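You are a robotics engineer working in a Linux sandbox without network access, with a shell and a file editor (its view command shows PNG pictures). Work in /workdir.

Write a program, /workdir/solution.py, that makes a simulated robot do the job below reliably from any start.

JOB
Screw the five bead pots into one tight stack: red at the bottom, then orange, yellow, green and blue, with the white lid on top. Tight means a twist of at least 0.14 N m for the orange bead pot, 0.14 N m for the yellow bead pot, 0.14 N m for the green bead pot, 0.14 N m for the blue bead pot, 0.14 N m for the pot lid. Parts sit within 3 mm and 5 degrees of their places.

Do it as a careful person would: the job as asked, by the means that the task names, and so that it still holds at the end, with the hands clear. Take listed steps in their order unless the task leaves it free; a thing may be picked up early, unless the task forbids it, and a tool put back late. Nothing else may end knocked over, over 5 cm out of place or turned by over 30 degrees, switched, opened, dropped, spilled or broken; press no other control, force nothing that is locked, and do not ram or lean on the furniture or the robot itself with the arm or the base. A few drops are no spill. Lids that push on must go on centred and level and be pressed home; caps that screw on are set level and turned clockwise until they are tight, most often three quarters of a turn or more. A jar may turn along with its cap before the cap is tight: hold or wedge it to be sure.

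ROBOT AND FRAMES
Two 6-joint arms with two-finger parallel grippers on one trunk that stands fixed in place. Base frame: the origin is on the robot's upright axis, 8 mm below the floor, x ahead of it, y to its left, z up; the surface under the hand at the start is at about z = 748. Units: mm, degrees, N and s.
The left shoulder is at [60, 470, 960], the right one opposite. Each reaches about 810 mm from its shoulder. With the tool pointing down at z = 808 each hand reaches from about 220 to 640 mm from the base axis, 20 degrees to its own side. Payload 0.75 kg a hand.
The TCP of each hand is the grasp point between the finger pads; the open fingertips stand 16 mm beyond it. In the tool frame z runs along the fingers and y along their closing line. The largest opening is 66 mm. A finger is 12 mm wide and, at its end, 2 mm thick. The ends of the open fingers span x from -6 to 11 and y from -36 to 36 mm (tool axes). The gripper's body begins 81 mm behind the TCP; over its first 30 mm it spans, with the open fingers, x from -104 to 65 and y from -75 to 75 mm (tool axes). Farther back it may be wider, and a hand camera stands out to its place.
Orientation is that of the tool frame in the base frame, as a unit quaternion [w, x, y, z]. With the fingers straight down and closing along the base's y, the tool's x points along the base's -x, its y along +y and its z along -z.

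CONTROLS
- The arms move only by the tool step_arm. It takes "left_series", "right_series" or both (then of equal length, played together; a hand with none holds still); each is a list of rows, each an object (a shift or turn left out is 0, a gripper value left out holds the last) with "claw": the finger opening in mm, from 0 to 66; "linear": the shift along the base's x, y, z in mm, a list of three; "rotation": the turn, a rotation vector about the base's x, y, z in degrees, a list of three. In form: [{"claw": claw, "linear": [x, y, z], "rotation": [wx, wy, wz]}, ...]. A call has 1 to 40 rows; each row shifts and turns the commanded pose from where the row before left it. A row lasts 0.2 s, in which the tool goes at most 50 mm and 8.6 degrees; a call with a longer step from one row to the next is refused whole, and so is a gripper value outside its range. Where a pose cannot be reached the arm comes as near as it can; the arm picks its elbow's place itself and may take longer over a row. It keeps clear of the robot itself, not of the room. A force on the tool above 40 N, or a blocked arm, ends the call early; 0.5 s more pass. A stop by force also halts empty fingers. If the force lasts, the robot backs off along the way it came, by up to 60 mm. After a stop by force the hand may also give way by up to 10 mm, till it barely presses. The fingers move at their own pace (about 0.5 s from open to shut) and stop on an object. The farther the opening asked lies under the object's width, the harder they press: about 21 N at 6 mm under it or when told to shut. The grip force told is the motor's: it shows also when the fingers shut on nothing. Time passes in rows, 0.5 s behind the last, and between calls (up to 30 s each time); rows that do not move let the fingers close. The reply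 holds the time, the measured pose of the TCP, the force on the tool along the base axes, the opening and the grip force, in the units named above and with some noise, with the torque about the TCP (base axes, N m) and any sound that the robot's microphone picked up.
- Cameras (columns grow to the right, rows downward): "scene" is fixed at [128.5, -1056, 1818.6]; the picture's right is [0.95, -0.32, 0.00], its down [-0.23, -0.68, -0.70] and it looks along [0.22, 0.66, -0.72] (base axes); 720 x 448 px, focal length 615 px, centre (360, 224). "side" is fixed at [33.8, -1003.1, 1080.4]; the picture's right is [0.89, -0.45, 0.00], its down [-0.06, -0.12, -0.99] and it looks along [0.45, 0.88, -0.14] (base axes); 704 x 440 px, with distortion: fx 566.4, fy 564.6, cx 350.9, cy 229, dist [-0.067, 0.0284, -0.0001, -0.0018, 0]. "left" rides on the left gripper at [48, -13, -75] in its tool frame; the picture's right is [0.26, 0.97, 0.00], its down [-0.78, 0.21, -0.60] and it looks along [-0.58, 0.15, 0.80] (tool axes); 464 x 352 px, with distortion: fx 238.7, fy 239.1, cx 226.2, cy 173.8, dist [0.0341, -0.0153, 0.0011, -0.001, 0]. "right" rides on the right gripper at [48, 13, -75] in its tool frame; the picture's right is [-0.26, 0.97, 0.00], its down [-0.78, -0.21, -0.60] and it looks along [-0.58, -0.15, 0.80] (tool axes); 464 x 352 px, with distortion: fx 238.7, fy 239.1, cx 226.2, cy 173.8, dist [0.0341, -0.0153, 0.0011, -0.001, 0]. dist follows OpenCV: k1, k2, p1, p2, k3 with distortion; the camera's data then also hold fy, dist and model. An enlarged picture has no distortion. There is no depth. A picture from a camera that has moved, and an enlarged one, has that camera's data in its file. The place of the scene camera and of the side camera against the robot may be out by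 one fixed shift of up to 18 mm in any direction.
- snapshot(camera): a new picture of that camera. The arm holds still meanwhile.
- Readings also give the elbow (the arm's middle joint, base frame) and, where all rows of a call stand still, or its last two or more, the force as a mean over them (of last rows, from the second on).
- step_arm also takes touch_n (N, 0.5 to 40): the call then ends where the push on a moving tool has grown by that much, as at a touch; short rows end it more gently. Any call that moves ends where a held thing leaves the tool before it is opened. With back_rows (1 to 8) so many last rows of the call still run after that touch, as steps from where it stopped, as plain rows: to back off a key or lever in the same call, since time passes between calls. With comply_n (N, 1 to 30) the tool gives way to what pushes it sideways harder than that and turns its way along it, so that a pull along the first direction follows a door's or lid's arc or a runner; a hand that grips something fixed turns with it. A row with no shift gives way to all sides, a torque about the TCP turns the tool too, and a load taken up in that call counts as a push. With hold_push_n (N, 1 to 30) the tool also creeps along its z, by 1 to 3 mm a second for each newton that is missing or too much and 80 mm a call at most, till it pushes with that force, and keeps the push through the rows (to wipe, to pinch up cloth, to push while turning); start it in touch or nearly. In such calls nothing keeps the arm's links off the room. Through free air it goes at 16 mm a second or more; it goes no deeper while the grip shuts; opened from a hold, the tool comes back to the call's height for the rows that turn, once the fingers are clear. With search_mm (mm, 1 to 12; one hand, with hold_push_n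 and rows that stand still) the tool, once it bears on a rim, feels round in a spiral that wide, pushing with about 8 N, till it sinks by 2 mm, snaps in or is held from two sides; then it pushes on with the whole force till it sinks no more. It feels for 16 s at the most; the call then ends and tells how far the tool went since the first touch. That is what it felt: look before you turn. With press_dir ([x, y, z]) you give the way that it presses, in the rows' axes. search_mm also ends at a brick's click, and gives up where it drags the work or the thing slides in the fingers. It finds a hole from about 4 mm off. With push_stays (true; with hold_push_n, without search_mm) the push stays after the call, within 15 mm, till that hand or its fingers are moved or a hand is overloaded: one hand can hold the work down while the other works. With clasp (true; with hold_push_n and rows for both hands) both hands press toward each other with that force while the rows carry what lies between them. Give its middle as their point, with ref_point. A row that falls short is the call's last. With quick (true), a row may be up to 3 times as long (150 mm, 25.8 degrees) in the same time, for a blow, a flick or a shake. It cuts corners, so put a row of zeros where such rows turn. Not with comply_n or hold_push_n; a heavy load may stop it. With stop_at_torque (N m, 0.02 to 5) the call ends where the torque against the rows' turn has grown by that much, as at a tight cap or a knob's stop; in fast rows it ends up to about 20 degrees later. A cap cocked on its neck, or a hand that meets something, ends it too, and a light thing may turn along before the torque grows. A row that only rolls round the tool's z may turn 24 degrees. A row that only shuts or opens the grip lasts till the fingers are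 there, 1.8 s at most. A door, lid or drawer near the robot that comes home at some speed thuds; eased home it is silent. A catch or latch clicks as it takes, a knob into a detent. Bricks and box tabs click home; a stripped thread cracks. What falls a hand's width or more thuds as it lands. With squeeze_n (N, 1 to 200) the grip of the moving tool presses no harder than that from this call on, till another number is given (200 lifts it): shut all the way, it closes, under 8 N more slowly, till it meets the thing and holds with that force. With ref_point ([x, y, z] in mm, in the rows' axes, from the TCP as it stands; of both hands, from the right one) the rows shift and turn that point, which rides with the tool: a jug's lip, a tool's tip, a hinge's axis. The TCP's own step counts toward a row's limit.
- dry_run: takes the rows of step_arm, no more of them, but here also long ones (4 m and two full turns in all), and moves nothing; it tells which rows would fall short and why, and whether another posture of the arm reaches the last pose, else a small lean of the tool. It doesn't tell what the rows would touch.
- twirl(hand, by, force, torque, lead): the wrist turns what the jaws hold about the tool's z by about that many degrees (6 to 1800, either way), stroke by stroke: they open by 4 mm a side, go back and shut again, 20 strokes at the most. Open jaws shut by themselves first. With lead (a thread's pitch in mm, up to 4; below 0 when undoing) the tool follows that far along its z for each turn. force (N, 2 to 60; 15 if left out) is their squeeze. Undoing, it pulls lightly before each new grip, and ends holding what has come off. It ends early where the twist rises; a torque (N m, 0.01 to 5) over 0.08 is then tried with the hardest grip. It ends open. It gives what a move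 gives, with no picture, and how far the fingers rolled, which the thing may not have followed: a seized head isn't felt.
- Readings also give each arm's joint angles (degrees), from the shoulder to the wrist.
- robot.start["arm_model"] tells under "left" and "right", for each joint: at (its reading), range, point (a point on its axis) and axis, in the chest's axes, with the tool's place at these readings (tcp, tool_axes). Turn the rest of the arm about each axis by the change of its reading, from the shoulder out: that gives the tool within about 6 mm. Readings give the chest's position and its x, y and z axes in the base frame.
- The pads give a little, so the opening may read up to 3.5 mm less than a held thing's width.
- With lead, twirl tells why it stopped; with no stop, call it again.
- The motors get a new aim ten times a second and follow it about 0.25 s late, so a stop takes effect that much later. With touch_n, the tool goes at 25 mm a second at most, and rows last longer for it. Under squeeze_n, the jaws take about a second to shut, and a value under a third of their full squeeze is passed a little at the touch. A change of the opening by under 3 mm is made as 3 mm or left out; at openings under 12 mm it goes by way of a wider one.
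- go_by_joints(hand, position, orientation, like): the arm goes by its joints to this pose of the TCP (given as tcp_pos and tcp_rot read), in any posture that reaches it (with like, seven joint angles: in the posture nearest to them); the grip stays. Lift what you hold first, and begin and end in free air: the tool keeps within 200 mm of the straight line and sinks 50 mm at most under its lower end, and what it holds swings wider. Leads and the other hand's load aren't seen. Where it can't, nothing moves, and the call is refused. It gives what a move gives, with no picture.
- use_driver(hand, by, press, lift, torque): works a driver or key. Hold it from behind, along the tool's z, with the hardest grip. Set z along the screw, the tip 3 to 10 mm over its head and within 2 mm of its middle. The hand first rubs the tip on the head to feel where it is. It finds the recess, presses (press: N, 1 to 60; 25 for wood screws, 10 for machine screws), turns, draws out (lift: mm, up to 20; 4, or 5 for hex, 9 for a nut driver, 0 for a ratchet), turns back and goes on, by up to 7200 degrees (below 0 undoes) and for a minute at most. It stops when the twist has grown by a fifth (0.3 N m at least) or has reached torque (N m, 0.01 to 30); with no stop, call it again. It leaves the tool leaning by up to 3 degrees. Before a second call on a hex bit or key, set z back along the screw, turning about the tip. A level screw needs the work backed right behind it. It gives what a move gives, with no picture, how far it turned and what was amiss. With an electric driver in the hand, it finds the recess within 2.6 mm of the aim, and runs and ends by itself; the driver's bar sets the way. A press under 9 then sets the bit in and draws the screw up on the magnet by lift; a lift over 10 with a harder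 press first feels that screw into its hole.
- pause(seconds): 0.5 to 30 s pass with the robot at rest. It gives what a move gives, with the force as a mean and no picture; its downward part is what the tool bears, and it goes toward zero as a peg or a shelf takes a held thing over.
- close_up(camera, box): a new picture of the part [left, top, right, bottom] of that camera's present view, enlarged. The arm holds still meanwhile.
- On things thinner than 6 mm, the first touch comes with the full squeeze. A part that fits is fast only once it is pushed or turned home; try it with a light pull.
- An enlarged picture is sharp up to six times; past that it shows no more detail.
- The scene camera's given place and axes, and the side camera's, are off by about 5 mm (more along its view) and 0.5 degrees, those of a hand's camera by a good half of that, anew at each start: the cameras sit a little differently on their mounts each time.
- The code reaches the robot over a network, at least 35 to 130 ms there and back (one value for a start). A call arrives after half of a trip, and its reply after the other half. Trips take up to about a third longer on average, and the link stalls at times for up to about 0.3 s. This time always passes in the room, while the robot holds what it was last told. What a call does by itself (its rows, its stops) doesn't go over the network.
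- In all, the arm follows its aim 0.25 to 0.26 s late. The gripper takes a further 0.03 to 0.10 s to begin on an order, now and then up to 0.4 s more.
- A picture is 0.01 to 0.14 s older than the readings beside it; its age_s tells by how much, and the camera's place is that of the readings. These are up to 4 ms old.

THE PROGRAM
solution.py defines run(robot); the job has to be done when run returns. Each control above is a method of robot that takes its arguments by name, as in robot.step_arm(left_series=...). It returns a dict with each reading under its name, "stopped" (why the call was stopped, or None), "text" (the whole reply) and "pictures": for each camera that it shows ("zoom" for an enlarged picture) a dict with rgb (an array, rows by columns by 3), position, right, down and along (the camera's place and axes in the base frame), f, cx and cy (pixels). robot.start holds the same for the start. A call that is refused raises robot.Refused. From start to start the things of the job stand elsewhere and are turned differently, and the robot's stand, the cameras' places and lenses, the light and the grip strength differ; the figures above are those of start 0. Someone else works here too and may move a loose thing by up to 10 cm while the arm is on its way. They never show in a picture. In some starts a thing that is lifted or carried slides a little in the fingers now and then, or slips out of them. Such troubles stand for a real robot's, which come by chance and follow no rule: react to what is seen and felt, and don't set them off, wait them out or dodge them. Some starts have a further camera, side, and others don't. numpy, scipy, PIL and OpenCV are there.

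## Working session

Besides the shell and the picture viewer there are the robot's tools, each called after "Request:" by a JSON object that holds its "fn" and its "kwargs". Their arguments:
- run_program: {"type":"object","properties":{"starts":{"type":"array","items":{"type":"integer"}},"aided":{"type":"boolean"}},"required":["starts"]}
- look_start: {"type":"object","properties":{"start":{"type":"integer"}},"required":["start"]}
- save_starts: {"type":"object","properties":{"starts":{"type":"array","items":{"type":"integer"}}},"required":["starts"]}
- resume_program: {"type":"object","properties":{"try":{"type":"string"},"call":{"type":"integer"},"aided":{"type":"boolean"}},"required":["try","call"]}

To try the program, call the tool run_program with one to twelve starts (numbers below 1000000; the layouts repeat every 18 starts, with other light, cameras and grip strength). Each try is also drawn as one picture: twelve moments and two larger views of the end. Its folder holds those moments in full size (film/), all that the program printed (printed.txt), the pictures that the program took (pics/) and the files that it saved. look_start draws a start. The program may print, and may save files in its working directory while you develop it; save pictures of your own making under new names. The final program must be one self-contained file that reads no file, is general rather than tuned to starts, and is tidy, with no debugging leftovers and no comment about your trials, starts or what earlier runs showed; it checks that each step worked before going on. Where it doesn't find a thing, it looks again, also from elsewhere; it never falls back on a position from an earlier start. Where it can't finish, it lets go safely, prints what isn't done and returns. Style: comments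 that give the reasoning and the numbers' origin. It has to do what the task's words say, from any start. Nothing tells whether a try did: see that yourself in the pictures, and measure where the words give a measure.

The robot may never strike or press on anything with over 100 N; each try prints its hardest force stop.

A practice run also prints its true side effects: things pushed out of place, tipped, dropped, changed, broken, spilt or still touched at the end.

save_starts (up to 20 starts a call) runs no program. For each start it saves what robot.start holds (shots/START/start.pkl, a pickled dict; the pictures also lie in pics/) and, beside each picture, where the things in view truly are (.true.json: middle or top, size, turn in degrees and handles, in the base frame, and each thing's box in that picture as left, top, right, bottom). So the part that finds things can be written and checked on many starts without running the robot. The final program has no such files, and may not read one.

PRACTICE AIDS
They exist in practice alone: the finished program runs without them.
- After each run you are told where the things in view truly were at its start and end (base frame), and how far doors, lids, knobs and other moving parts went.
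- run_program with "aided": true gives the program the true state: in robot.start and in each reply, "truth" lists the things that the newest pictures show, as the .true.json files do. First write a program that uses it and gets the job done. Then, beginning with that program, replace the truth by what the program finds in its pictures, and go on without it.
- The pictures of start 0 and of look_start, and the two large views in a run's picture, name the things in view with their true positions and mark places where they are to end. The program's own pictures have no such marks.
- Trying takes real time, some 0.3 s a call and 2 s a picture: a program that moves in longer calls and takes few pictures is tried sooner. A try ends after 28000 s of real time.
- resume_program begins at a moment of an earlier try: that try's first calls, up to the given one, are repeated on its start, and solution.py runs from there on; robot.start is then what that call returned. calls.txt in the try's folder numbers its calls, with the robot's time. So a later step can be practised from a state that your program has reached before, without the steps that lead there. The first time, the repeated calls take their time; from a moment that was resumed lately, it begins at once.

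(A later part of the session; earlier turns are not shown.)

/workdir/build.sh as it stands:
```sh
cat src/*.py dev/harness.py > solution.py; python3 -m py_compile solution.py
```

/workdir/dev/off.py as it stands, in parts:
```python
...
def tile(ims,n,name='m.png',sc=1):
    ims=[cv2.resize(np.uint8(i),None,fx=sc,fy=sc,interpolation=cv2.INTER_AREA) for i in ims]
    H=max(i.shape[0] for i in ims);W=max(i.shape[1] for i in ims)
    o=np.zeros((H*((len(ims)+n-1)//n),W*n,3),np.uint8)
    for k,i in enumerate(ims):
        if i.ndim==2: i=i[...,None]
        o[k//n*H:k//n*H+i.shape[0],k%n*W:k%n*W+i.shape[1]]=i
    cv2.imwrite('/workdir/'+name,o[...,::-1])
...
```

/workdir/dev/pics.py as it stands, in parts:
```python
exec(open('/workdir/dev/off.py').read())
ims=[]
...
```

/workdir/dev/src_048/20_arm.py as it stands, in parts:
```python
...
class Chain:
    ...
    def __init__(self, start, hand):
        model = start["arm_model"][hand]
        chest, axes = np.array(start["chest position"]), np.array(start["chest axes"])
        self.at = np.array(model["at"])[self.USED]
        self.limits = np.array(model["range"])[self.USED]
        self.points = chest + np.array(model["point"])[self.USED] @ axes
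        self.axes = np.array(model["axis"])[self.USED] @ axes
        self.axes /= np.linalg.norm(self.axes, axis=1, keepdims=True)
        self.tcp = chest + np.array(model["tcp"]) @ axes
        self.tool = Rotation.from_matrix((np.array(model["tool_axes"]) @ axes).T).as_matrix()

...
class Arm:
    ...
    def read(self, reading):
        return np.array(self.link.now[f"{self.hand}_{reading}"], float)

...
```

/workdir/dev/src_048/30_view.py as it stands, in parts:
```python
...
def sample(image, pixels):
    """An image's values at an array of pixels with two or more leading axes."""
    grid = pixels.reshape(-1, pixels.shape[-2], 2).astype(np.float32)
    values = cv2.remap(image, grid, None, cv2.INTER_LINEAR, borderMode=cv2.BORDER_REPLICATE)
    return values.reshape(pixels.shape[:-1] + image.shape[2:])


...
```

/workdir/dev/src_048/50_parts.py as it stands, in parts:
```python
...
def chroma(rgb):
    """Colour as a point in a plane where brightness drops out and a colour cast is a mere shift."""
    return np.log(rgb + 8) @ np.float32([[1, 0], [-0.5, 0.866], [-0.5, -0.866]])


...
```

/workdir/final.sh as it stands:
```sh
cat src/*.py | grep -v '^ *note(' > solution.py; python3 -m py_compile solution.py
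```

View /workdir/m.png

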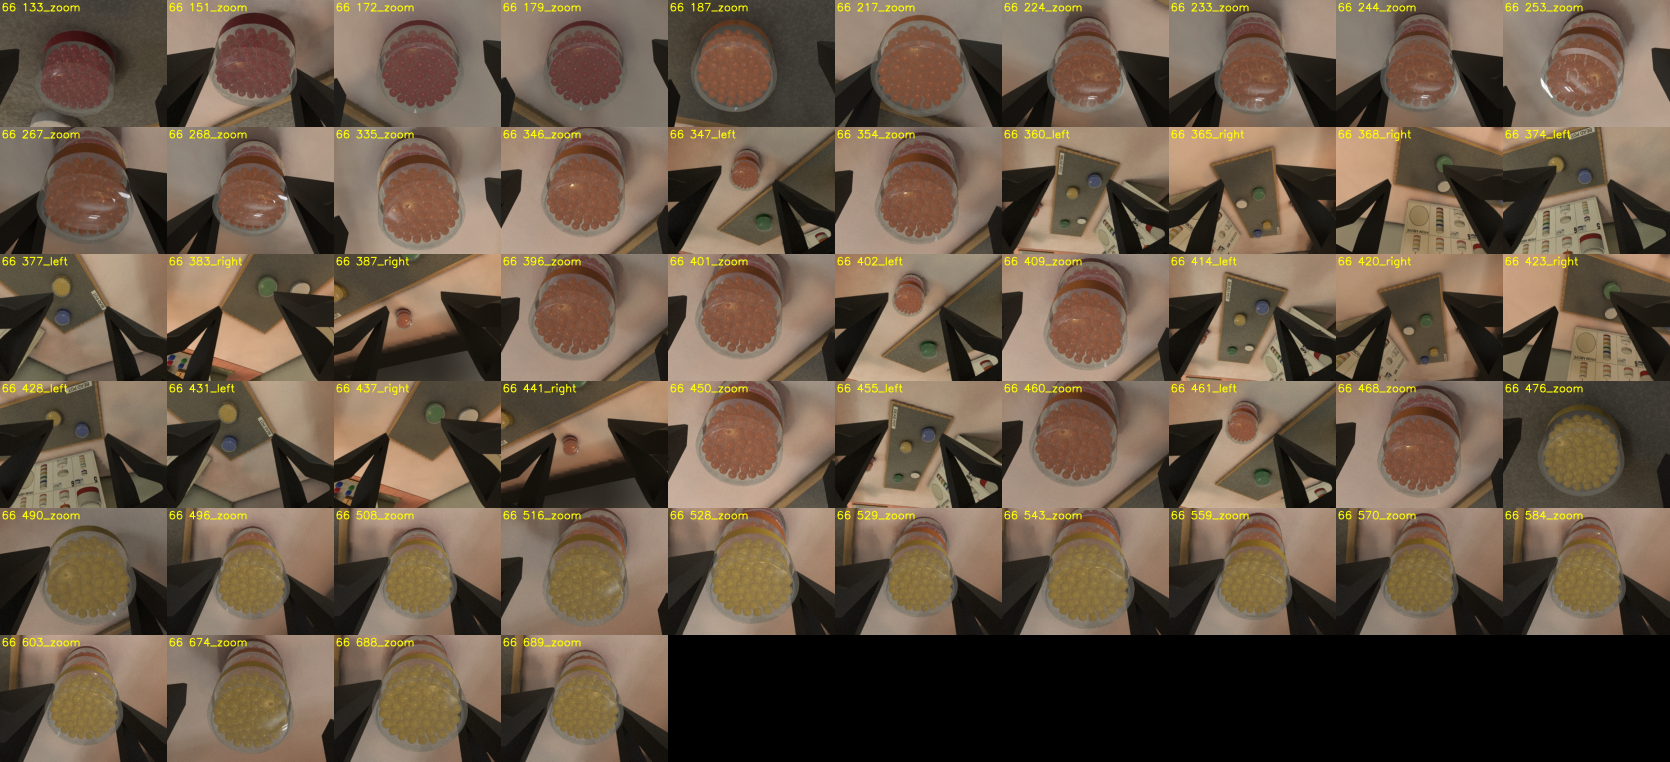

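```bash
cd /workdir && ls shots | tr '\n' ' '; sh build.sh; ls shots/$(ls shots | head -1)/pics
```

```text
0 1 10 11 12 13 14 15 16 17 2 3 4 5 6 7 8 9 000_left.json
000_left.png
000_left.true.json
000_right.json
000_right.png
000_right.true.json
000_scene.json
000_scene.png
000_scene.true.json
000_side.json
000_side.png
000_side.true.json
```

Request:
{"fn": "save_starts", "kwargs": {"starts": [200,201,202,203,204,205,206,207,208,209,210,211,212,213,214,215,216,217,218,219]}}

```text
shots/200: start.pkl, pics/000_scene.true.json, pics/000_right.true.json, pics/000_left.true.json, pics/000_side.true.json
shots/201: start.pkl, pics/000_scene.true.json, pics/000_right.true.json, pics/000_left.true.json, pics/000_side.true.json
shots/202: start.pkl, pics/000_scene.true.json, pics/000_right.true.json, pics/000_left.true.json, pics/000_side.true.json
shots/203: start.pkl, pics/000_scene.true.json, pics/000_right.true.json, pics/000_left.true.json, pics/000_side.true.json
shots/204: start.pkl, pics/000_scene.true.json, pics/000_right.true.json, pics/000_left.true.json, pics/000_side.true.json
shots/205: start.pkl, pics/000_scene.true.json, pics/000_right.true.json, pics/000_left.true.json, pics/000_side.true.json
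shots/206: start.pkl, pics/000_scene.true.json, pics/000_right.true.json, pics/000_left.true.json, pics/000_side.true.json
shots/207: start.pkl, pics/000_scene.true.json, pics/000_right.true.json, pics/000_left.true.json, pics/000_side.true.json
shots/208: start.pkl, pics/000_scene.true.json, pics/000_right.true.json, pics/000_left.true.json, pics/000_side.true.json
shots/209: start.pkl, pics/000_scene.true.json, pics/000_right.true.json, pics/000_left.true.json, pics/000_side.true.json
shots/210: start.pkl, pics/000_scene.true.json, pics/000_right.true.json, pics/000_left.true.json, pics/000_side.true.json
shots/211: start.pkl, pics/000_scene.true.json, pics/000_right.true.json, pics/000_left.true.json, pics/000_side.true.json
shots/212: start.pkl, pics/000_scene.true.json, pics/000_right.true.json, pics/000_left.true.json, pics/000_side.true.json
shots/213: start.pkl, pics/000_scene.true.json, pics/000_right.true.json, pics/000_left.true.json, pics/000_side.true.json
shots/214: start.pkl, pics/000_scene.true.json, pics/000_right.true.json, pics/000_left.true.json, pics/000_side.true.json
shots/215: start.pkl, pics/000_scene.true.json, pics/000_right.true.json, pics/000_left.true.json, pics/000_side.true.json
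shots/216: start.pkl, pics/000_scene.true.json, pics/000_right.true.json, pics/000_left.true.json, pics/000_side.true.json
shots/217: start.pkl, pics/000_scene.true.json, pics/000_right.true.json, pics/000_left.true.json, pics/000_side.true.json
shots/218: start.pkl, pics/000_scene.true.json, pics/000_right.true.json, pics/000_left.true.json, pics/000_side.true.json
shots/219: start.pkl, pics/000_scene.true.json, pics/000_right.true.json, pics/000_left.true.json, pics/000_side.true.json
```

Request:
{"fn": "save_starts", "kwargs": {"starts": [228,246,264,282,300,318,336,354,372,390,408,426,444,462,480,498,516,534,552,570]}}

```text
shots/228: start.pkl, pics/000_scene.true.json, pics/000_right.true.json, pics/000_left.true.json, pics/000_side.true.json
shots/246: start.pkl, pics/000_scene.true.json, pics/000_right.true.json, pics/000_left.true.json, pics/000_side.true.json
shots/264: start.pkl, pics/000_scene.true.json, pics/000_right.true.json, pics/000_left.true.json, pics/000_side.true.json
shots/282: start.pkl, pics/000_scene.true.json, pics/000_right.true.json, pics/000_left.true.json, pics/000_side.true.json
shots/300: start.pkl, pics/000_scene.true.json, pics/000_right.true.json, pics/000_left.true.json, pics/000_side.true.json
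shots/318: start.pkl, pics/000_scene.true.json, pics/000_right.true.json, pics/000_left.true.json, pics/000_side.true.json
shots/336: start.pkl, pics/000_scene.true.json, pics/000_right.true.json, pics/000_left.true.json, pics/000_side.true.json
shots/354: start.pkl, pics/000_scene.true.json, pics/000_right.true.json, pics/000_left.true.json, pics/000_side.true.json
shots/372: start.pkl, pics/000_scene.true.json, pics/000_right.true.json, pics/000_left.true.json, pics/000_side.true.json
shots/390: start.pkl, pics/000_scene.true.json, pics/000_right.true.json, pics/000_left.true.json, pics/000_side.true.json
shots/408: start.pkl, pics/000_scene.true.json, pics/000_right.true.json, pics/000_left.true.json, pics/000_side.true.json
shots/426: start.pkl, pics/000_scene.true.json, pics/000_right.true.json, pics/000_left.true.json, pics/000_side.true.json
shots/444: start.pkl, pics/000_scene.true.json, pics/000_right.true.json, pics/000_left.true.json, pics/000_side.true.json
shots/462: start.pkl, pics/000_scene.true.json, pics/000_right.true.json, pics/000_left.true.json, pics/000_side.true.json
shots/480: start.pkl, pics/000_scene.true.json, pics/000_right.true.json, pics/000_left.true.json, pics/000_side.true.json
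shots/498: start.pkl, pics/000_scene.true.json, pics/000_right.true.json, pics/000_left.true.json, pics/000_side.true.json
shots/516: start.pkl, pics/000_scene.true.json, pics/000_right.true.json, pics/000_left.true.json, pics/000_side.true.json
shots/534: start.pkl, pics/000_scene.true.json, pics/000_right.true.json, pics/000_left.true.json, pics/000_side.true.json
shots/552: start.pkl, pics/000_scene.true.json, pics/000_right.true.json, pics/000_left.true.json, pics/000_side.true.json
shots/570: start.pkl, pics/000_scene.true.json, pics/000_right.true.json, pics/000_left.true.json, pics/000_side.true.json
```

```bash
cd /workdir && cat > dev/tint.py <<'EOF'
exec(open('/workdir/dev/off.py').read())
R=[]
D={int(os.path.basename(d)):d for d in glob.glob('shots/*')}
D.update({int(d.split('start')[1]):d for d in glob.glob('runs/0*start*') if int(d[5:8]) in (38,39,46,48,49,50)})
for s,d in D.items():
    c=json.load(open(d+'/pics/000_scene.json'));im=cv2.imread(d+'/pics/000_scene.png')[...,::-1]
    P=np.array([(x,y,742) for x in range(300,380,10) for y in range(-350,350,10)],float)-c['position']
    u=c['cx']+c['f']*(P@c['right'])/(P@c['along']);v=c['cy']+c['f']*(P@c['down'])/(P@c['along'])
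    px=sample(np.float32(im),np.stack([u,v],1)[None])[0];px=px[px.mean(1)>0.7*np.percentile(px.mean(1),90)]
    m=np.median(px,0);R.append((chroma(m)[0],chroma(m)[1],m.mean(),s,d))
R.sort(reverse=True)
print(' '.join('%d:%.2f,%.2f,%d'%(r[3],*r[:3]) for r in R))
ims=[]
for r in R[:16]+R[-8:]+sorted(R,key=lambda r:-r[1])[:8]:
    im=cv2.imread(r[4]+'/pics/000_left.png')[...,::-1].copy();cv2.putText(im,str(r[3]),(4,40),0,1.4,(0,255,255),3);ims.append(im)
tile(ims,8,sc=0.42)
EOF
python3 dev/tint.py
```

```text
50:0.36,0.16,141 210:0.28,0.22,119 426:0.28,0.22,159 216:0.25,0.10,154 32:0.25,0.18,148 41:0.25,0.11,168 202:0.24,0.17,178 68:0.23,0.15,147 16:0.22,0.12,148 39:0.21,0.08,133 354:0.21,0.18,122 201:0.21,0.11,173 200:0.20,0.05,152 217:0.20,0.14,147 206:0.20,0.22,142 64:0.20,0.07,128 213:0.19,0.15,121 48:0.19,0.17,127 211:0.19,0.09,138 30:0.19,0.15,171 555555:0.18,0.17,171 390:0.18,0.11,138 43:0.18,0.21,131 19:0.18,0.17,174 209:0.17,0.20,157 204:0.17,0.10,157 219:0.17,0.16,162 208:0.17,0.10,162 13:0.17,0.06,119 71:0.17,0.07,171 480:0.17,0.02,165 18:0.16,0.09,186 214:0.16,0.05,114 1:0.16,0.01,131 207:0.16,0.11,127 3:0.16,0.21,118 17:0.15,0.12,138 66:0.15,0.11,172 63:0.15,0.16,110 20:0.15,0.13,119 38:0.15,0.10,156 7:0.15,0.10,127 28:0.15,0.19,127 300003:0.15,0.11,133 20002:0.15,0.12,148 6:0.15,0.10,130 205:0.15,0.19,114 282:0.14,0.17,163 61:0.14,0.16,131 42:0.13,0.13,175 228:0.13,0.08,150 36:0.13,0.02,176 9:0.13,0.07,106 318:0.13,0.11,161 987654:0.13,0.11,123 534:0.13,0.14,129 49:0.13,0.10,164 336:0.13,0.16,162 462:0.12,0.18,117 21:0.12,0.14,145 29:0.12,0.11,123 45:0.12,0.09,162 56:0.12,0.07,158 26:0.12,0.09,169 300:0.12,0.10,168 46:0.12,0.09,133 69:0.11,0.11,135 552:0.11,0.06,162 408:0.11,0.10,166 14:0.11,0.07,166 62:0.11,0.07,117 53:0.11,0.16,176 212:0.11,0.08,139 23:0.11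,0.10,150 218:0.11,0.14,144 5:0.11,0.10,140 22:0.11,0.10,137 31:0.11,0.01,140 37:0.10,0.03,148 444:0.10,0.13,128 246:0.10,0.16,178 15:0.10,0.22,147 41234:0.10,0.15,160 11:0.10,0.16,157 58:0.09,0.09,186 516:0.09,0.11,136 55:0.09,0.09,128 57:0.09,0.04,142 51:0.09,0.14,111 8:0.09,0.05,124 59:0.08,0.09,115 12:0.08,0.09,182 40:0.08,0.14,163 35:0.08,0.04,192 25:0.08,0.14,205 498:0.07,0.08,202 570:0.07,0.05,152 44:0.07,0.06,177 27:0.07,0.11,145 54:0.07,0.14,140 65:0.07,0.12,133 0:0.07,0.05,151 34:0.07,-0.00,151 372:0.06,0.04,155 264:0.06,0.09,147 10:0.06,0.10,164 203:0.06,0.11,150 24:0.06,0.21,117 33:0.05,0.07,160 60:0.05,0.15,114 70:0.05,0.09,180 47:0.02,0.03,127 2:0.02,0.12,153 52:0.01,0.02,156 67:0.01,0.11,127 4:-0.00,0.02,151 1001:-0.00,0.06,149 215:-0.07,0.07,178
```

View /workdir/m.png

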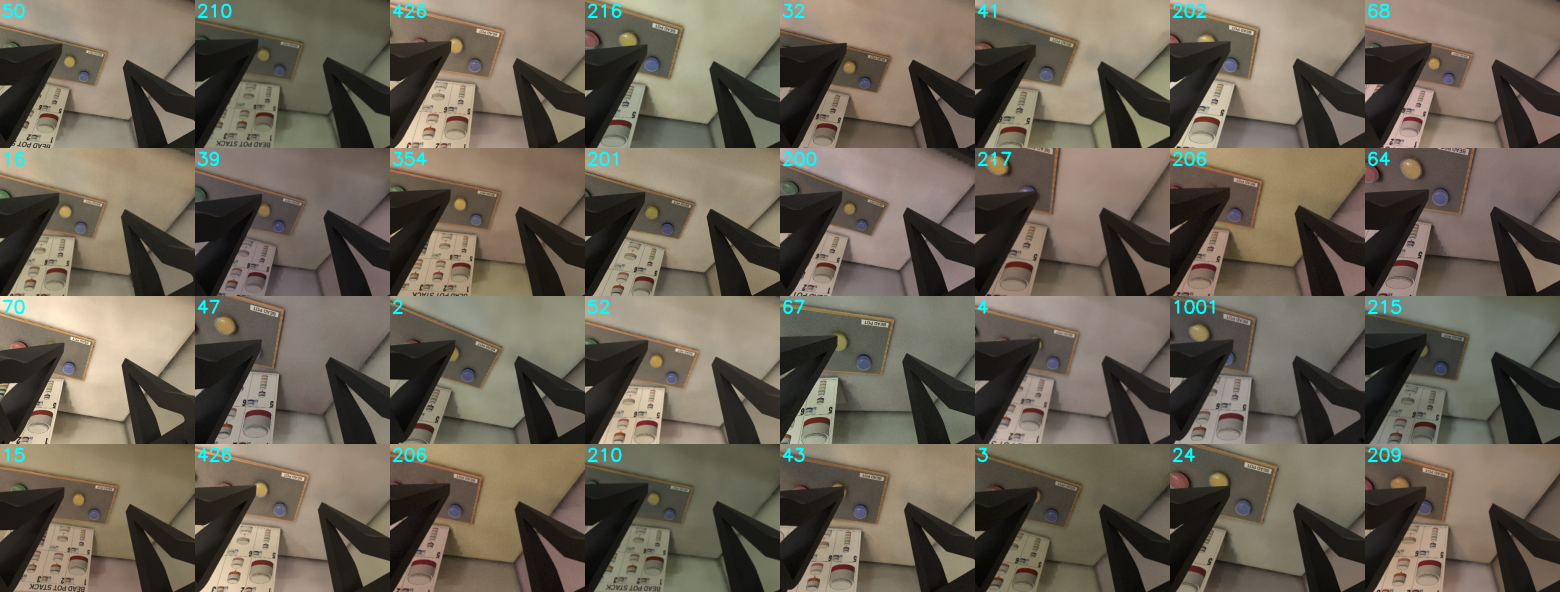

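Request:
{"fn": "run_program", "kwargs": {"starts": [66,987654,426,354,206,210,209,228,390,480,215,217], "aided": true}}

```text
start 66: the program ran to its end; ended at 1300 s after 1002 calls; force stops 0; side effects: none; picture: runs/053_start66/film.png
truly, at the start (base frame, mm): red bead pot middle [517.0, 10.0, 762.0], turned -87.0 degrees; orange bead pot middle [567.0, -188.0, 762.0], turned -87.0 degrees; yellow bead pot middle [480.0, 128.0, 762.0], turned -87.0 degrees; green bead pot middle [493.0, -112.0, 762.0], turned -87.0 degrees; blue bead pot middle [546.0, 212.0, 762.0], turned -87.0 degrees; pot lid middle [581.0, -62.0, 752.0], turned -87.0 degrees; bead pot board middle [517.0, 10.0, 742.0], turned -87.0 degrees
truly, at the end (base frame, mm): red bead pot middle [340.0, -8.0, 754.0], turned 12.0 degrees; orange bead pot middle [340.0, -8.0, 783.0], turned 39.0 degrees; yellow bead pot middle [340.0, -8.0, 811.0], turned 13.0 degrees; green bead pot middle [340.0, -8.0, 839.0], turned 140.0 degrees; blue bead pot middle [340.0, -8.0, 867.0], turned 99.0 degrees; pot lid middle [340.0, -8.0, 885.0], turned -171.0 degrees
The stack is complete and tight.

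start 987654: the program ran to its end; ended at 1385 s after 1040 calls; force stops 0; side effects: none; picture: runs/053_start987654/film.png
truly, at the start (base frame, mm): red bead pot middle [517.0, 10.0, 762.0], turned -87.0 degrees; orange bead pot middle [567.0, -188.0, 762.0], turned -87.0 degrees; yellow bead pot middle [480.0, 128.0, 762.0], turned -87.0 degrees; green bead pot middle [493.0, -112.0, 762.0], turned -87.0 degrees; blue bead pot middle [546.0, 212.0, 762.0], turned -87.0 degrees; pot lid middle [581.0, -62.0, 752.0], turned -87.0 degrees; brass rod middle [462.0, -849.0, 805.0], turned -88.0 degrees; brass rod middle [464.0, -897.0, 805.0], turned -88.0 degrees; slate foot middle [352.0, -901.0, 759.0], turned -88.0 degrees; sun catcher board middle [352.0, -901.0, 742.0], turned -88.0 degrees; rod block middle [464.0, -897.0, 755.0], turned -88.0 degrees; top rail middle [252.0, -905.0, 761.0], turned -88.0 degrees; brass rod middle [466.0, -944.0, 805.0], turned -88.0 degrees; rail rest middle [252.0, -905.0, 751.0], turned -88.0 degrees; bead pot board middle [517.0, 10.0, 742.0], turned -87.0 degrees
truly, at the end (base frame, mm): red bead pot middle [328.0, -11.0, 754.0], turned -4.0 degrees; orange bead pot middle [328.0, -11.0, 783.0], turned 21.0 degrees; yellow bead pot middle [328.0, -11.0, 811.0], turned 15.0 degrees; green bead pot middle [328.0, -11.0, 839.0], turned 95.0 degrees; blue bead pot middle [328.0, -11.0, 867.0], turned 57.0 degrees; pot lid middle [328.0, -11.0, 885.0], turned -175.0 degrees
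The stack is complete and tight.

start 426: the program ran to its end; ended at 1282 s after 963 calls; force stops 0; side effects: none; picture: runs/053_start426/film.png
truly, at the start (base frame, mm): red bead pot middle [517.0, 10.0, 762.0], turned -87.0 degrees; orange bead pot middle [567.0, -188.0, 762.0], turned -87.0 degrees; yellow bead pot middle [480.0, 128.0, 762.0], turned -87.0 degrees; green bead pot middle [493.0, -112.0, 762.0], turned -87.0 degrees; blue bead pot middle [546.0, 212.0, 762.0], turned -87.0 degrees; pot lid middle [581.0, -62.0, 752.0], turned -87.0 degrees; bead pot board middle [517.0, 10.0, 742.0], turned -87.0 degrees
truly, at the end (base frame, mm): red bead pot middle [312.0, -15.0, 754.0], turned 72.0 degrees; orange bead pot middle [312.0, -15.0, 783.0], turned 94.0 degrees; yellow bead pot middle [312.0, -15.0, 811.0], turned 75.0 degrees; green bead pot middle [312.0, -15.0, 839.0], turned 124.0 degrees; blue bead pot middle [312.0, -15.0, 867.0], turned 102.0 degrees; pot lid middle [312.0, -15.0, 885.0], turned -169.0 degrees
The stack is complete and tight.

start 354: the program ran to its end; ended at 1348 s after 1034 calls; force stops 0; side effects: none; picture: runs/053_start354/film.png
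truly, at the start (base frame, mm): red bead pot middle [517.0, 10.0, 762.0], turned -87.0 degrees; orange bead pot middle [567.0, -188.0, 762.0], turned -87.0 degrees; yellow bead pot middle [480.0, 128.0, 762.0], turned -87.0 degrees; green bead pot middle [493.0, -112.0, 762.0], turned -87.0 degrees; blue bead pot middle [546.0, 212.0, 762.0], turned -87.0 degrees; pot lid middle [581.0, -62.0, 752.0], turned -87.0 degrees; brass rod middle [462.0, -849.0, 805.0], turned -88.0 degrees; brass rod middle [464.0, -897.0, 805.0], turned -88.0 degrees; slate foot middle [352.0, -901.0, 759.0], turned -88.0 degrees; rod block middle [464.0, -897.0, 755.0], turned -88.0 degrees; sun catcher board middle [352.0, -901.0, 742.0], turned -88.0 degrees; brass rod middle [466.0, -945.0, 805.0], turned -88.0 degrees; top rail middle [252.0, -905.0, 761.0], turned -88.0 degrees; rail rest middle [252.0, -905.0, 751.0], turned -88.0 degrees; bead pot board middle [517.0, 10.0, 742.0], turned -87.0 degrees
truly, at the end (base frame, mm): red bead pot middle [323.0, -1.0, 754.0], turned -3.0 degrees; orange bead pot middle [323.0, -1.0, 783.0], turned 22.0 degrees; yellow bead pot middle [323.0, -1.0, 811.0], turned 11.0 degrees; green bead pot middle [323.0, -1.0, 839.0], turned 84.0 degrees; blue bead pot middle [323.0, -1.0, 867.0], turned 75.0 degrees; pot lid middle [323.0, -1.0, 885.0], turned -178.0 degrees
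The stack is complete and tight.

start 206: the program ran to its end; ended at 1400 s after 1082 calls; force stops 0; side effects: none; picture: runs/053_start206/film.png
truly, at the start (base frame, mm): red bead pot middle [524.0, 18.0, 759.0], turned -89.0 degrees; orange bead pot middle [568.0, -182.0, 759.0], turned -89.0 degrees; yellow bead pot middle [491.0, 137.0, 759.0], turned -89.0 degrees; green bead pot middle [496.0, -103.0, 759.0], turned -89.0 degrees; blue bead pot middle [560.0, 218.0, 759.0], turned -89.0 degrees; pot lid middle [586.0, -56.0, 748.0], turned -89.0 degrees; brass rod middle [448.0, -866.0, 801.0], turned -89.0 degrees; brass rod middle [449.0, -914.0, 801.0], turned -89.0 degrees; slate foot middle [337.0, -916.0, 755.0], turned -89.0 degrees; rod block middle [449.0, -914.0, 751.0], turned -89.0 degrees; sun catcher board middle [337.0, -916.0, 738.0], turned -89.0 degrees; top rail middle [237.0, -918.0, 757.0], turned -89.0 degrees; brass rod middle [450.0, -962.0, 801.0], turned -89.0 degrees; bead pot board middle [524.0, 18.0, 738.0], turned -89.0 degrees
truly, at the end (base frame, mm): red bead pot middle [332.0, -1.0, 751.0], turned 40.0 degrees; orange bead pot middle [332.0, -1.0, 779.0], turned 65.0 degrees; yellow bead pot middle [332.0, -1.0, 807.0], turned 45.0 degrees; green bead pot middle [332.0, -1.0, 835.0], turned 133.0 degrees; blue bead pot middle [332.0, -1.0, 864.0], turned 85.0 degrees; pot lid middle [332.0, -1.0, 881.0], turned 169.0 degrees
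The stack is complete and tight.

start 210: the program ran to its end; ended at 1388 s after 1082 calls; force stops 0; side effects: none; picture: runs/053_start210/film.png
truly, at the start (base frame, mm): red bead pot middle [517.0, 10.0, 762.0], turned -87.0 degrees; orange bead pot middle [567.0, -188.0, 762.0], turned -87.0 degrees; yellow bead pot middle [480.0, 128.0, 762.0], turned -87.0 degrees; green bead pot middle [493.0, -112.0, 762.0], turned -87.0 degrees; blue bead pot middle [546.0, 212.0, 762.0], turned -87.0 degrees; pot lid middle [581.0, -62.0, 752.0], turned -87.0 degrees; bead pot board middle [517.0, 10.0, 742.0], turned -87.0 degrees
truly, at the end (base frame, mm): red bead pot middle [327.0, -13.0, 754.0], turned -2.0 degrees; orange bead pot middle [327.0, -13.0, 783.0], turned 25.0 degrees; yellow bead pot middle [327.0, -13.0, 811.0], turned -6.0 degrees; green bead pot middle [327.0, -13.0, 839.0], turned 120.0 degrees; blue bead pot middle [327.0, -13.0, 867.0], turned 96.0 degrees; pot lid middle [327.0, -13.0, 885.0], turned -179.0 degrees
#717 !! ['stopped in row 5 (right hand): the held thing left the tool; the commanded pose is now the']
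Trying again: the right arm: stopped in row 5 (right hand): the held thing left the tool; the commanded pose is now the measured one.
The stack is complete and tight.

start 209: the program ran to its end; ended at 1334 s after 1032 calls; force stops 0; side effects: none; picture: runs/053_start209/film.png
truly, at the start (base frame, mm): red bead pot middle [525.0, 28.0, 762.0], turned -87.0 degrees; orange bead pot middle [576.0, -170.0, 762.0], turned -87.0 degrees; yellow bead pot middle [489.0, 146.0, 762.0], turned -87.0 degrees; green bead pot middle [501.0, -94.0, 762.0], turned -87.0 degrees; blue bead pot middle [554.0, 229.0, 762.0], turned -87.0 degrees; pot lid middle [589.0, -44.0, 751.0], turned -87.0 degrees; bead pot board middle [525.0, 28.0, 741.0], turned -87.0 degrees
truly, at the end (base frame, mm): red bead pot middle [323.0, -4.0, 754.0], turned 71.0 degrees; orange bead pot middle [323.0, -4.0, 782.0], turned 94.0 degrees; yellow bead pot middle [323.0, -4.0, 810.0], turned 85.0 degrees; green bead pot middle [323.0, -4.0, 839.0], turned 112.0 degrees; blue bead pot middle [323.0, -4.0, 867.0], turned 128.0 degrees; pot lid middle [323.0, -4.0, 884.0], turned -146.0 degrees
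The stack is complete and tight.

start 228: the program ran to its end; ended at 1257 s after 967 calls; force stops 0; side effects: none; picture: runs/053_start228/film.png
truly, at the start (base frame, mm): red bead pot middle [517.0, 10.0, 762.0], turned -87.0 degrees; orange bead pot middle [567.0, -188.0, 762.0], turned -87.0 degrees; yellow bead pot middle [480.0, 128.0, 762.0], turned -87.0 degrees; green bead pot middle [493.0, -112.0, 762.0], turned -87.0 degrees; blue bead pot middle [546.0, 212.0, 762.0], turned -87.0 degrees; pot lid middle [581.0, -62.0, 752.0], turned -87.0 degrees; bead pot board middle [517.0, 10.0, 742.0], turned -87.0 degrees
truly, at the end (base frame, mm): red bead pot middle [313.0, -19.0, 754.0], turned 79.0 degrees; orange bead pot middle [313.0, -19.0, 783.0], turned 102.0 degrees; yellow bead pot middle [313.0, -19.0, 811.0], turned 75.0 degrees; green bead pot middle [313.0, -19.0, 839.0], turned 135.0 degrees; blue bead pot middle [313.0, -19.0, 867.0], turned 129.0 degrees; pot lid middle [313.0, -19.0, 885.0], turned -170.0 degrees
The stack is complete and tight.

start 390: the program ran to its end; ended at 1266 s after 995 calls; force stops 0; side effects: none; picture: runs/053_start390/film.png
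truly, at the start (base frame, mm): red bead pot middle [517.0, 10.0, 762.0], turned -87.0 degrees; orange bead pot middle [567.0, -188.0, 762.0], turned -87.0 degrees; yellow bead pot middle [480.0, 128.0, 762.0], turned -87.0 degrees; green bead pot middle [493.0, -112.0, 762.0], turned -87.0 degrees; blue bead pot middle [546.0, 212.0, 762.0], turned -87.0 degrees; pot lid middle [581.0, -62.0, 752.0], turned -87.0 degrees; bead pot board middle [517.0, 10.0, 742.0], turned -87.0 degrees
truly, at the end (base frame, mm): red bead pot middle [320.0, -16.0, 754.0], turned 66.0 degrees; orange bead pot middle [320.0, -16.0, 783.0], turned 89.0 degrees; yellow bead pot middle [320.0, -16.0, 811.0], turned 58.0 degrees; green bead pot middle [320.0, -16.0, 839.0], turned 180.0 degrees; blue bead pot middle [320.0, -16.0, 867.0], turned 141.0 degrees; pot lid middle [320.0, -16.0, 885.0], turned -148.0 degrees
The stack is complete and tight.

start 480: the program ran to its end; ended at 2273 s after 1603 calls; force stops 0; side effects: none; picture: runs/053_start480/film.png
truly, at the start (base frame, mm): red bead pot middle [517.0, 10.0, 762.0], turned -87.0 degrees; orange bead pot middle [567.0, -188.0, 762.0], turned -87.0 degrees; yellow bead pot middle [480.0, 128.0, 762.0], turned -87.0 degrees; green bead pot middle [493.0, -112.0, 762.0], turned -87.0 degrees; blue bead pot middle [546.0, 212.0, 762.0], turned -87.0 degrees; pot lid middle [581.0, -62.0, 752.0], turned -87.0 degrees; bead pot board middle [517.0, 10.0, 742.0], turned -87.0 degrees
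truly, at the end (base frame, mm): red bead pot middle [321.0, -7.0, 754.0], turned 69.0 degrees; orange bead pot middle [321.0, -7.0, 783.0], turned -86.0 degrees; yellow bead pot middle [321.0, -7.0, 811.0], turned 21.0 degrees; green bead pot middle [321.0, -7.0, 839.0], turned 131.0 degrees; blue bead pot middle [321.0, -7.0, 867.0], turned 116.0 degrees; pot lid middle [321.0, -7.0, 885.0], turned 177.0 degrees
#212 !! ['stopped in row 13 (right hand): the held thing left the tool; the commanded pose is now th']
Trying again: the right arm: stopped in row 13 (right hand): the held thing left the tool; the commanded pose is now the measured one.
Trying again: the right arm: out of reach.
The stack is complete and tight.

start 215: the program ran to its end; ended at 1306 s after 1006 calls; force stops 0; side effects: none; picture: runs/053_start215/film.png
truly, at the start (base frame, mm): red bead pot middle [520.0, 26.0, 768.0], turned -87.0 degrees; orange bead pot middle [569.0, -172.0, 768.0], turned -87.0 degrees; yellow bead pot middle [485.0, 144.0, 768.0], turned -87.0 degrees; green bead pot middle [496.0, -95.0, 768.0], turned -87.0 degrees; blue bead pot middle [551.0, 227.0, 768.0], turned -87.0 degrees; pot lid middle [584.0, -46.0, 757.0], turned -87.0 degrees; bead pot board middle [520.0, 26.0, 747.0], turned -87.0 degrees
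truly, at the end (base frame, mm): red bead pot middle [314.0, 1.0, 760.0], turned 59.0 degrees; orange bead pot middle [314.0, 1.0, 788.0], turned 84.0 degrees; yellow bead pot middle [314.0, 1.0, 816.0], turned 86.0 degrees; green bead pot middle [314.0, 1.0, 844.0], turned 146.0 degrees; blue bead pot middle [314.0, 1.0, 873.0], turned 107.0 degrees; pot lid middle [314.0, 1.0, 890.0], turned -165.0 degrees
The stack is complete and tight.

start 217: the program ran to its end; ended at 1321 s after 1005 calls; force stops 0; side effects: none; picture: runs/053_start217/film.png
truly, at the start (base frame, mm): red bead pot middle [509.0, 25.0, 767.0], turned -88.0 degrees; orange bead pot middle [557.0, -173.0, 767.0], turned -88.0 degrees; yellow bead pot middle [475.0, 144.0, 767.0], turned -88.0 degrees; green bead pot middle [484.0, -96.0, 767.0], turned -88.0 degrees; blue bead pot middle [542.0, 226.0, 767.0], turned -88.0 degrees; pot lid middle [572.0, -48.0, 756.0], turned -88.0 degrees; brass rod middle [441.0, -868.0, 809.0], turned -89.0 degrees; brass rod middle [442.0, -916.0, 809.0], turned -89.0 degrees; slate foot middle [330.0, -917.0, 763.0], turned -89.0 degrees; rod block middle [442.0, -916.0, 759.0], turned -89.0 degrees; sun catcher board middle [330.0, -917.0, 746.0], turned -89.0 degrees; brass rod middle [442.0, -964.0, 809.0], turned -89.0 degrees; bead pot board middle [509.0, 25.0, 746.0], turned -88.0 degrees
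truly, at the end (base frame, mm): red bead pot middle [321.0, -6.0, 759.0], turned 100.0 degrees; orange bead pot middle [321.0, -6.0, 787.0], turned 124.0 degrees; yellow bead pot middle [321.0, -6.0, 815.0], turned 101.0 degrees; green bead pot middle [321.0, -6.0, 843.0], turned 154.0 degrees; blue bead pot middle [321.0, -6.0, 871.0], turned 131.0 degrees; pot lid middle [321.0, -6.0, 889.0], turned -151.0 degrees
Trying again: the fingers missed the blue pot.
The stack is complete and tight.
```

```bash
cd /workdir && sh final.sh && cmp solution.py dev/solution_049.py && echo SAME && wc -l solution.py && grep -n "open(\|np.save\|imwrite\|pickle\|truth" solution.py | head
```

```text
SAME
1389 solution.py
132:    """What separates an arm's readings from the truth, and where it finds the board."""
```

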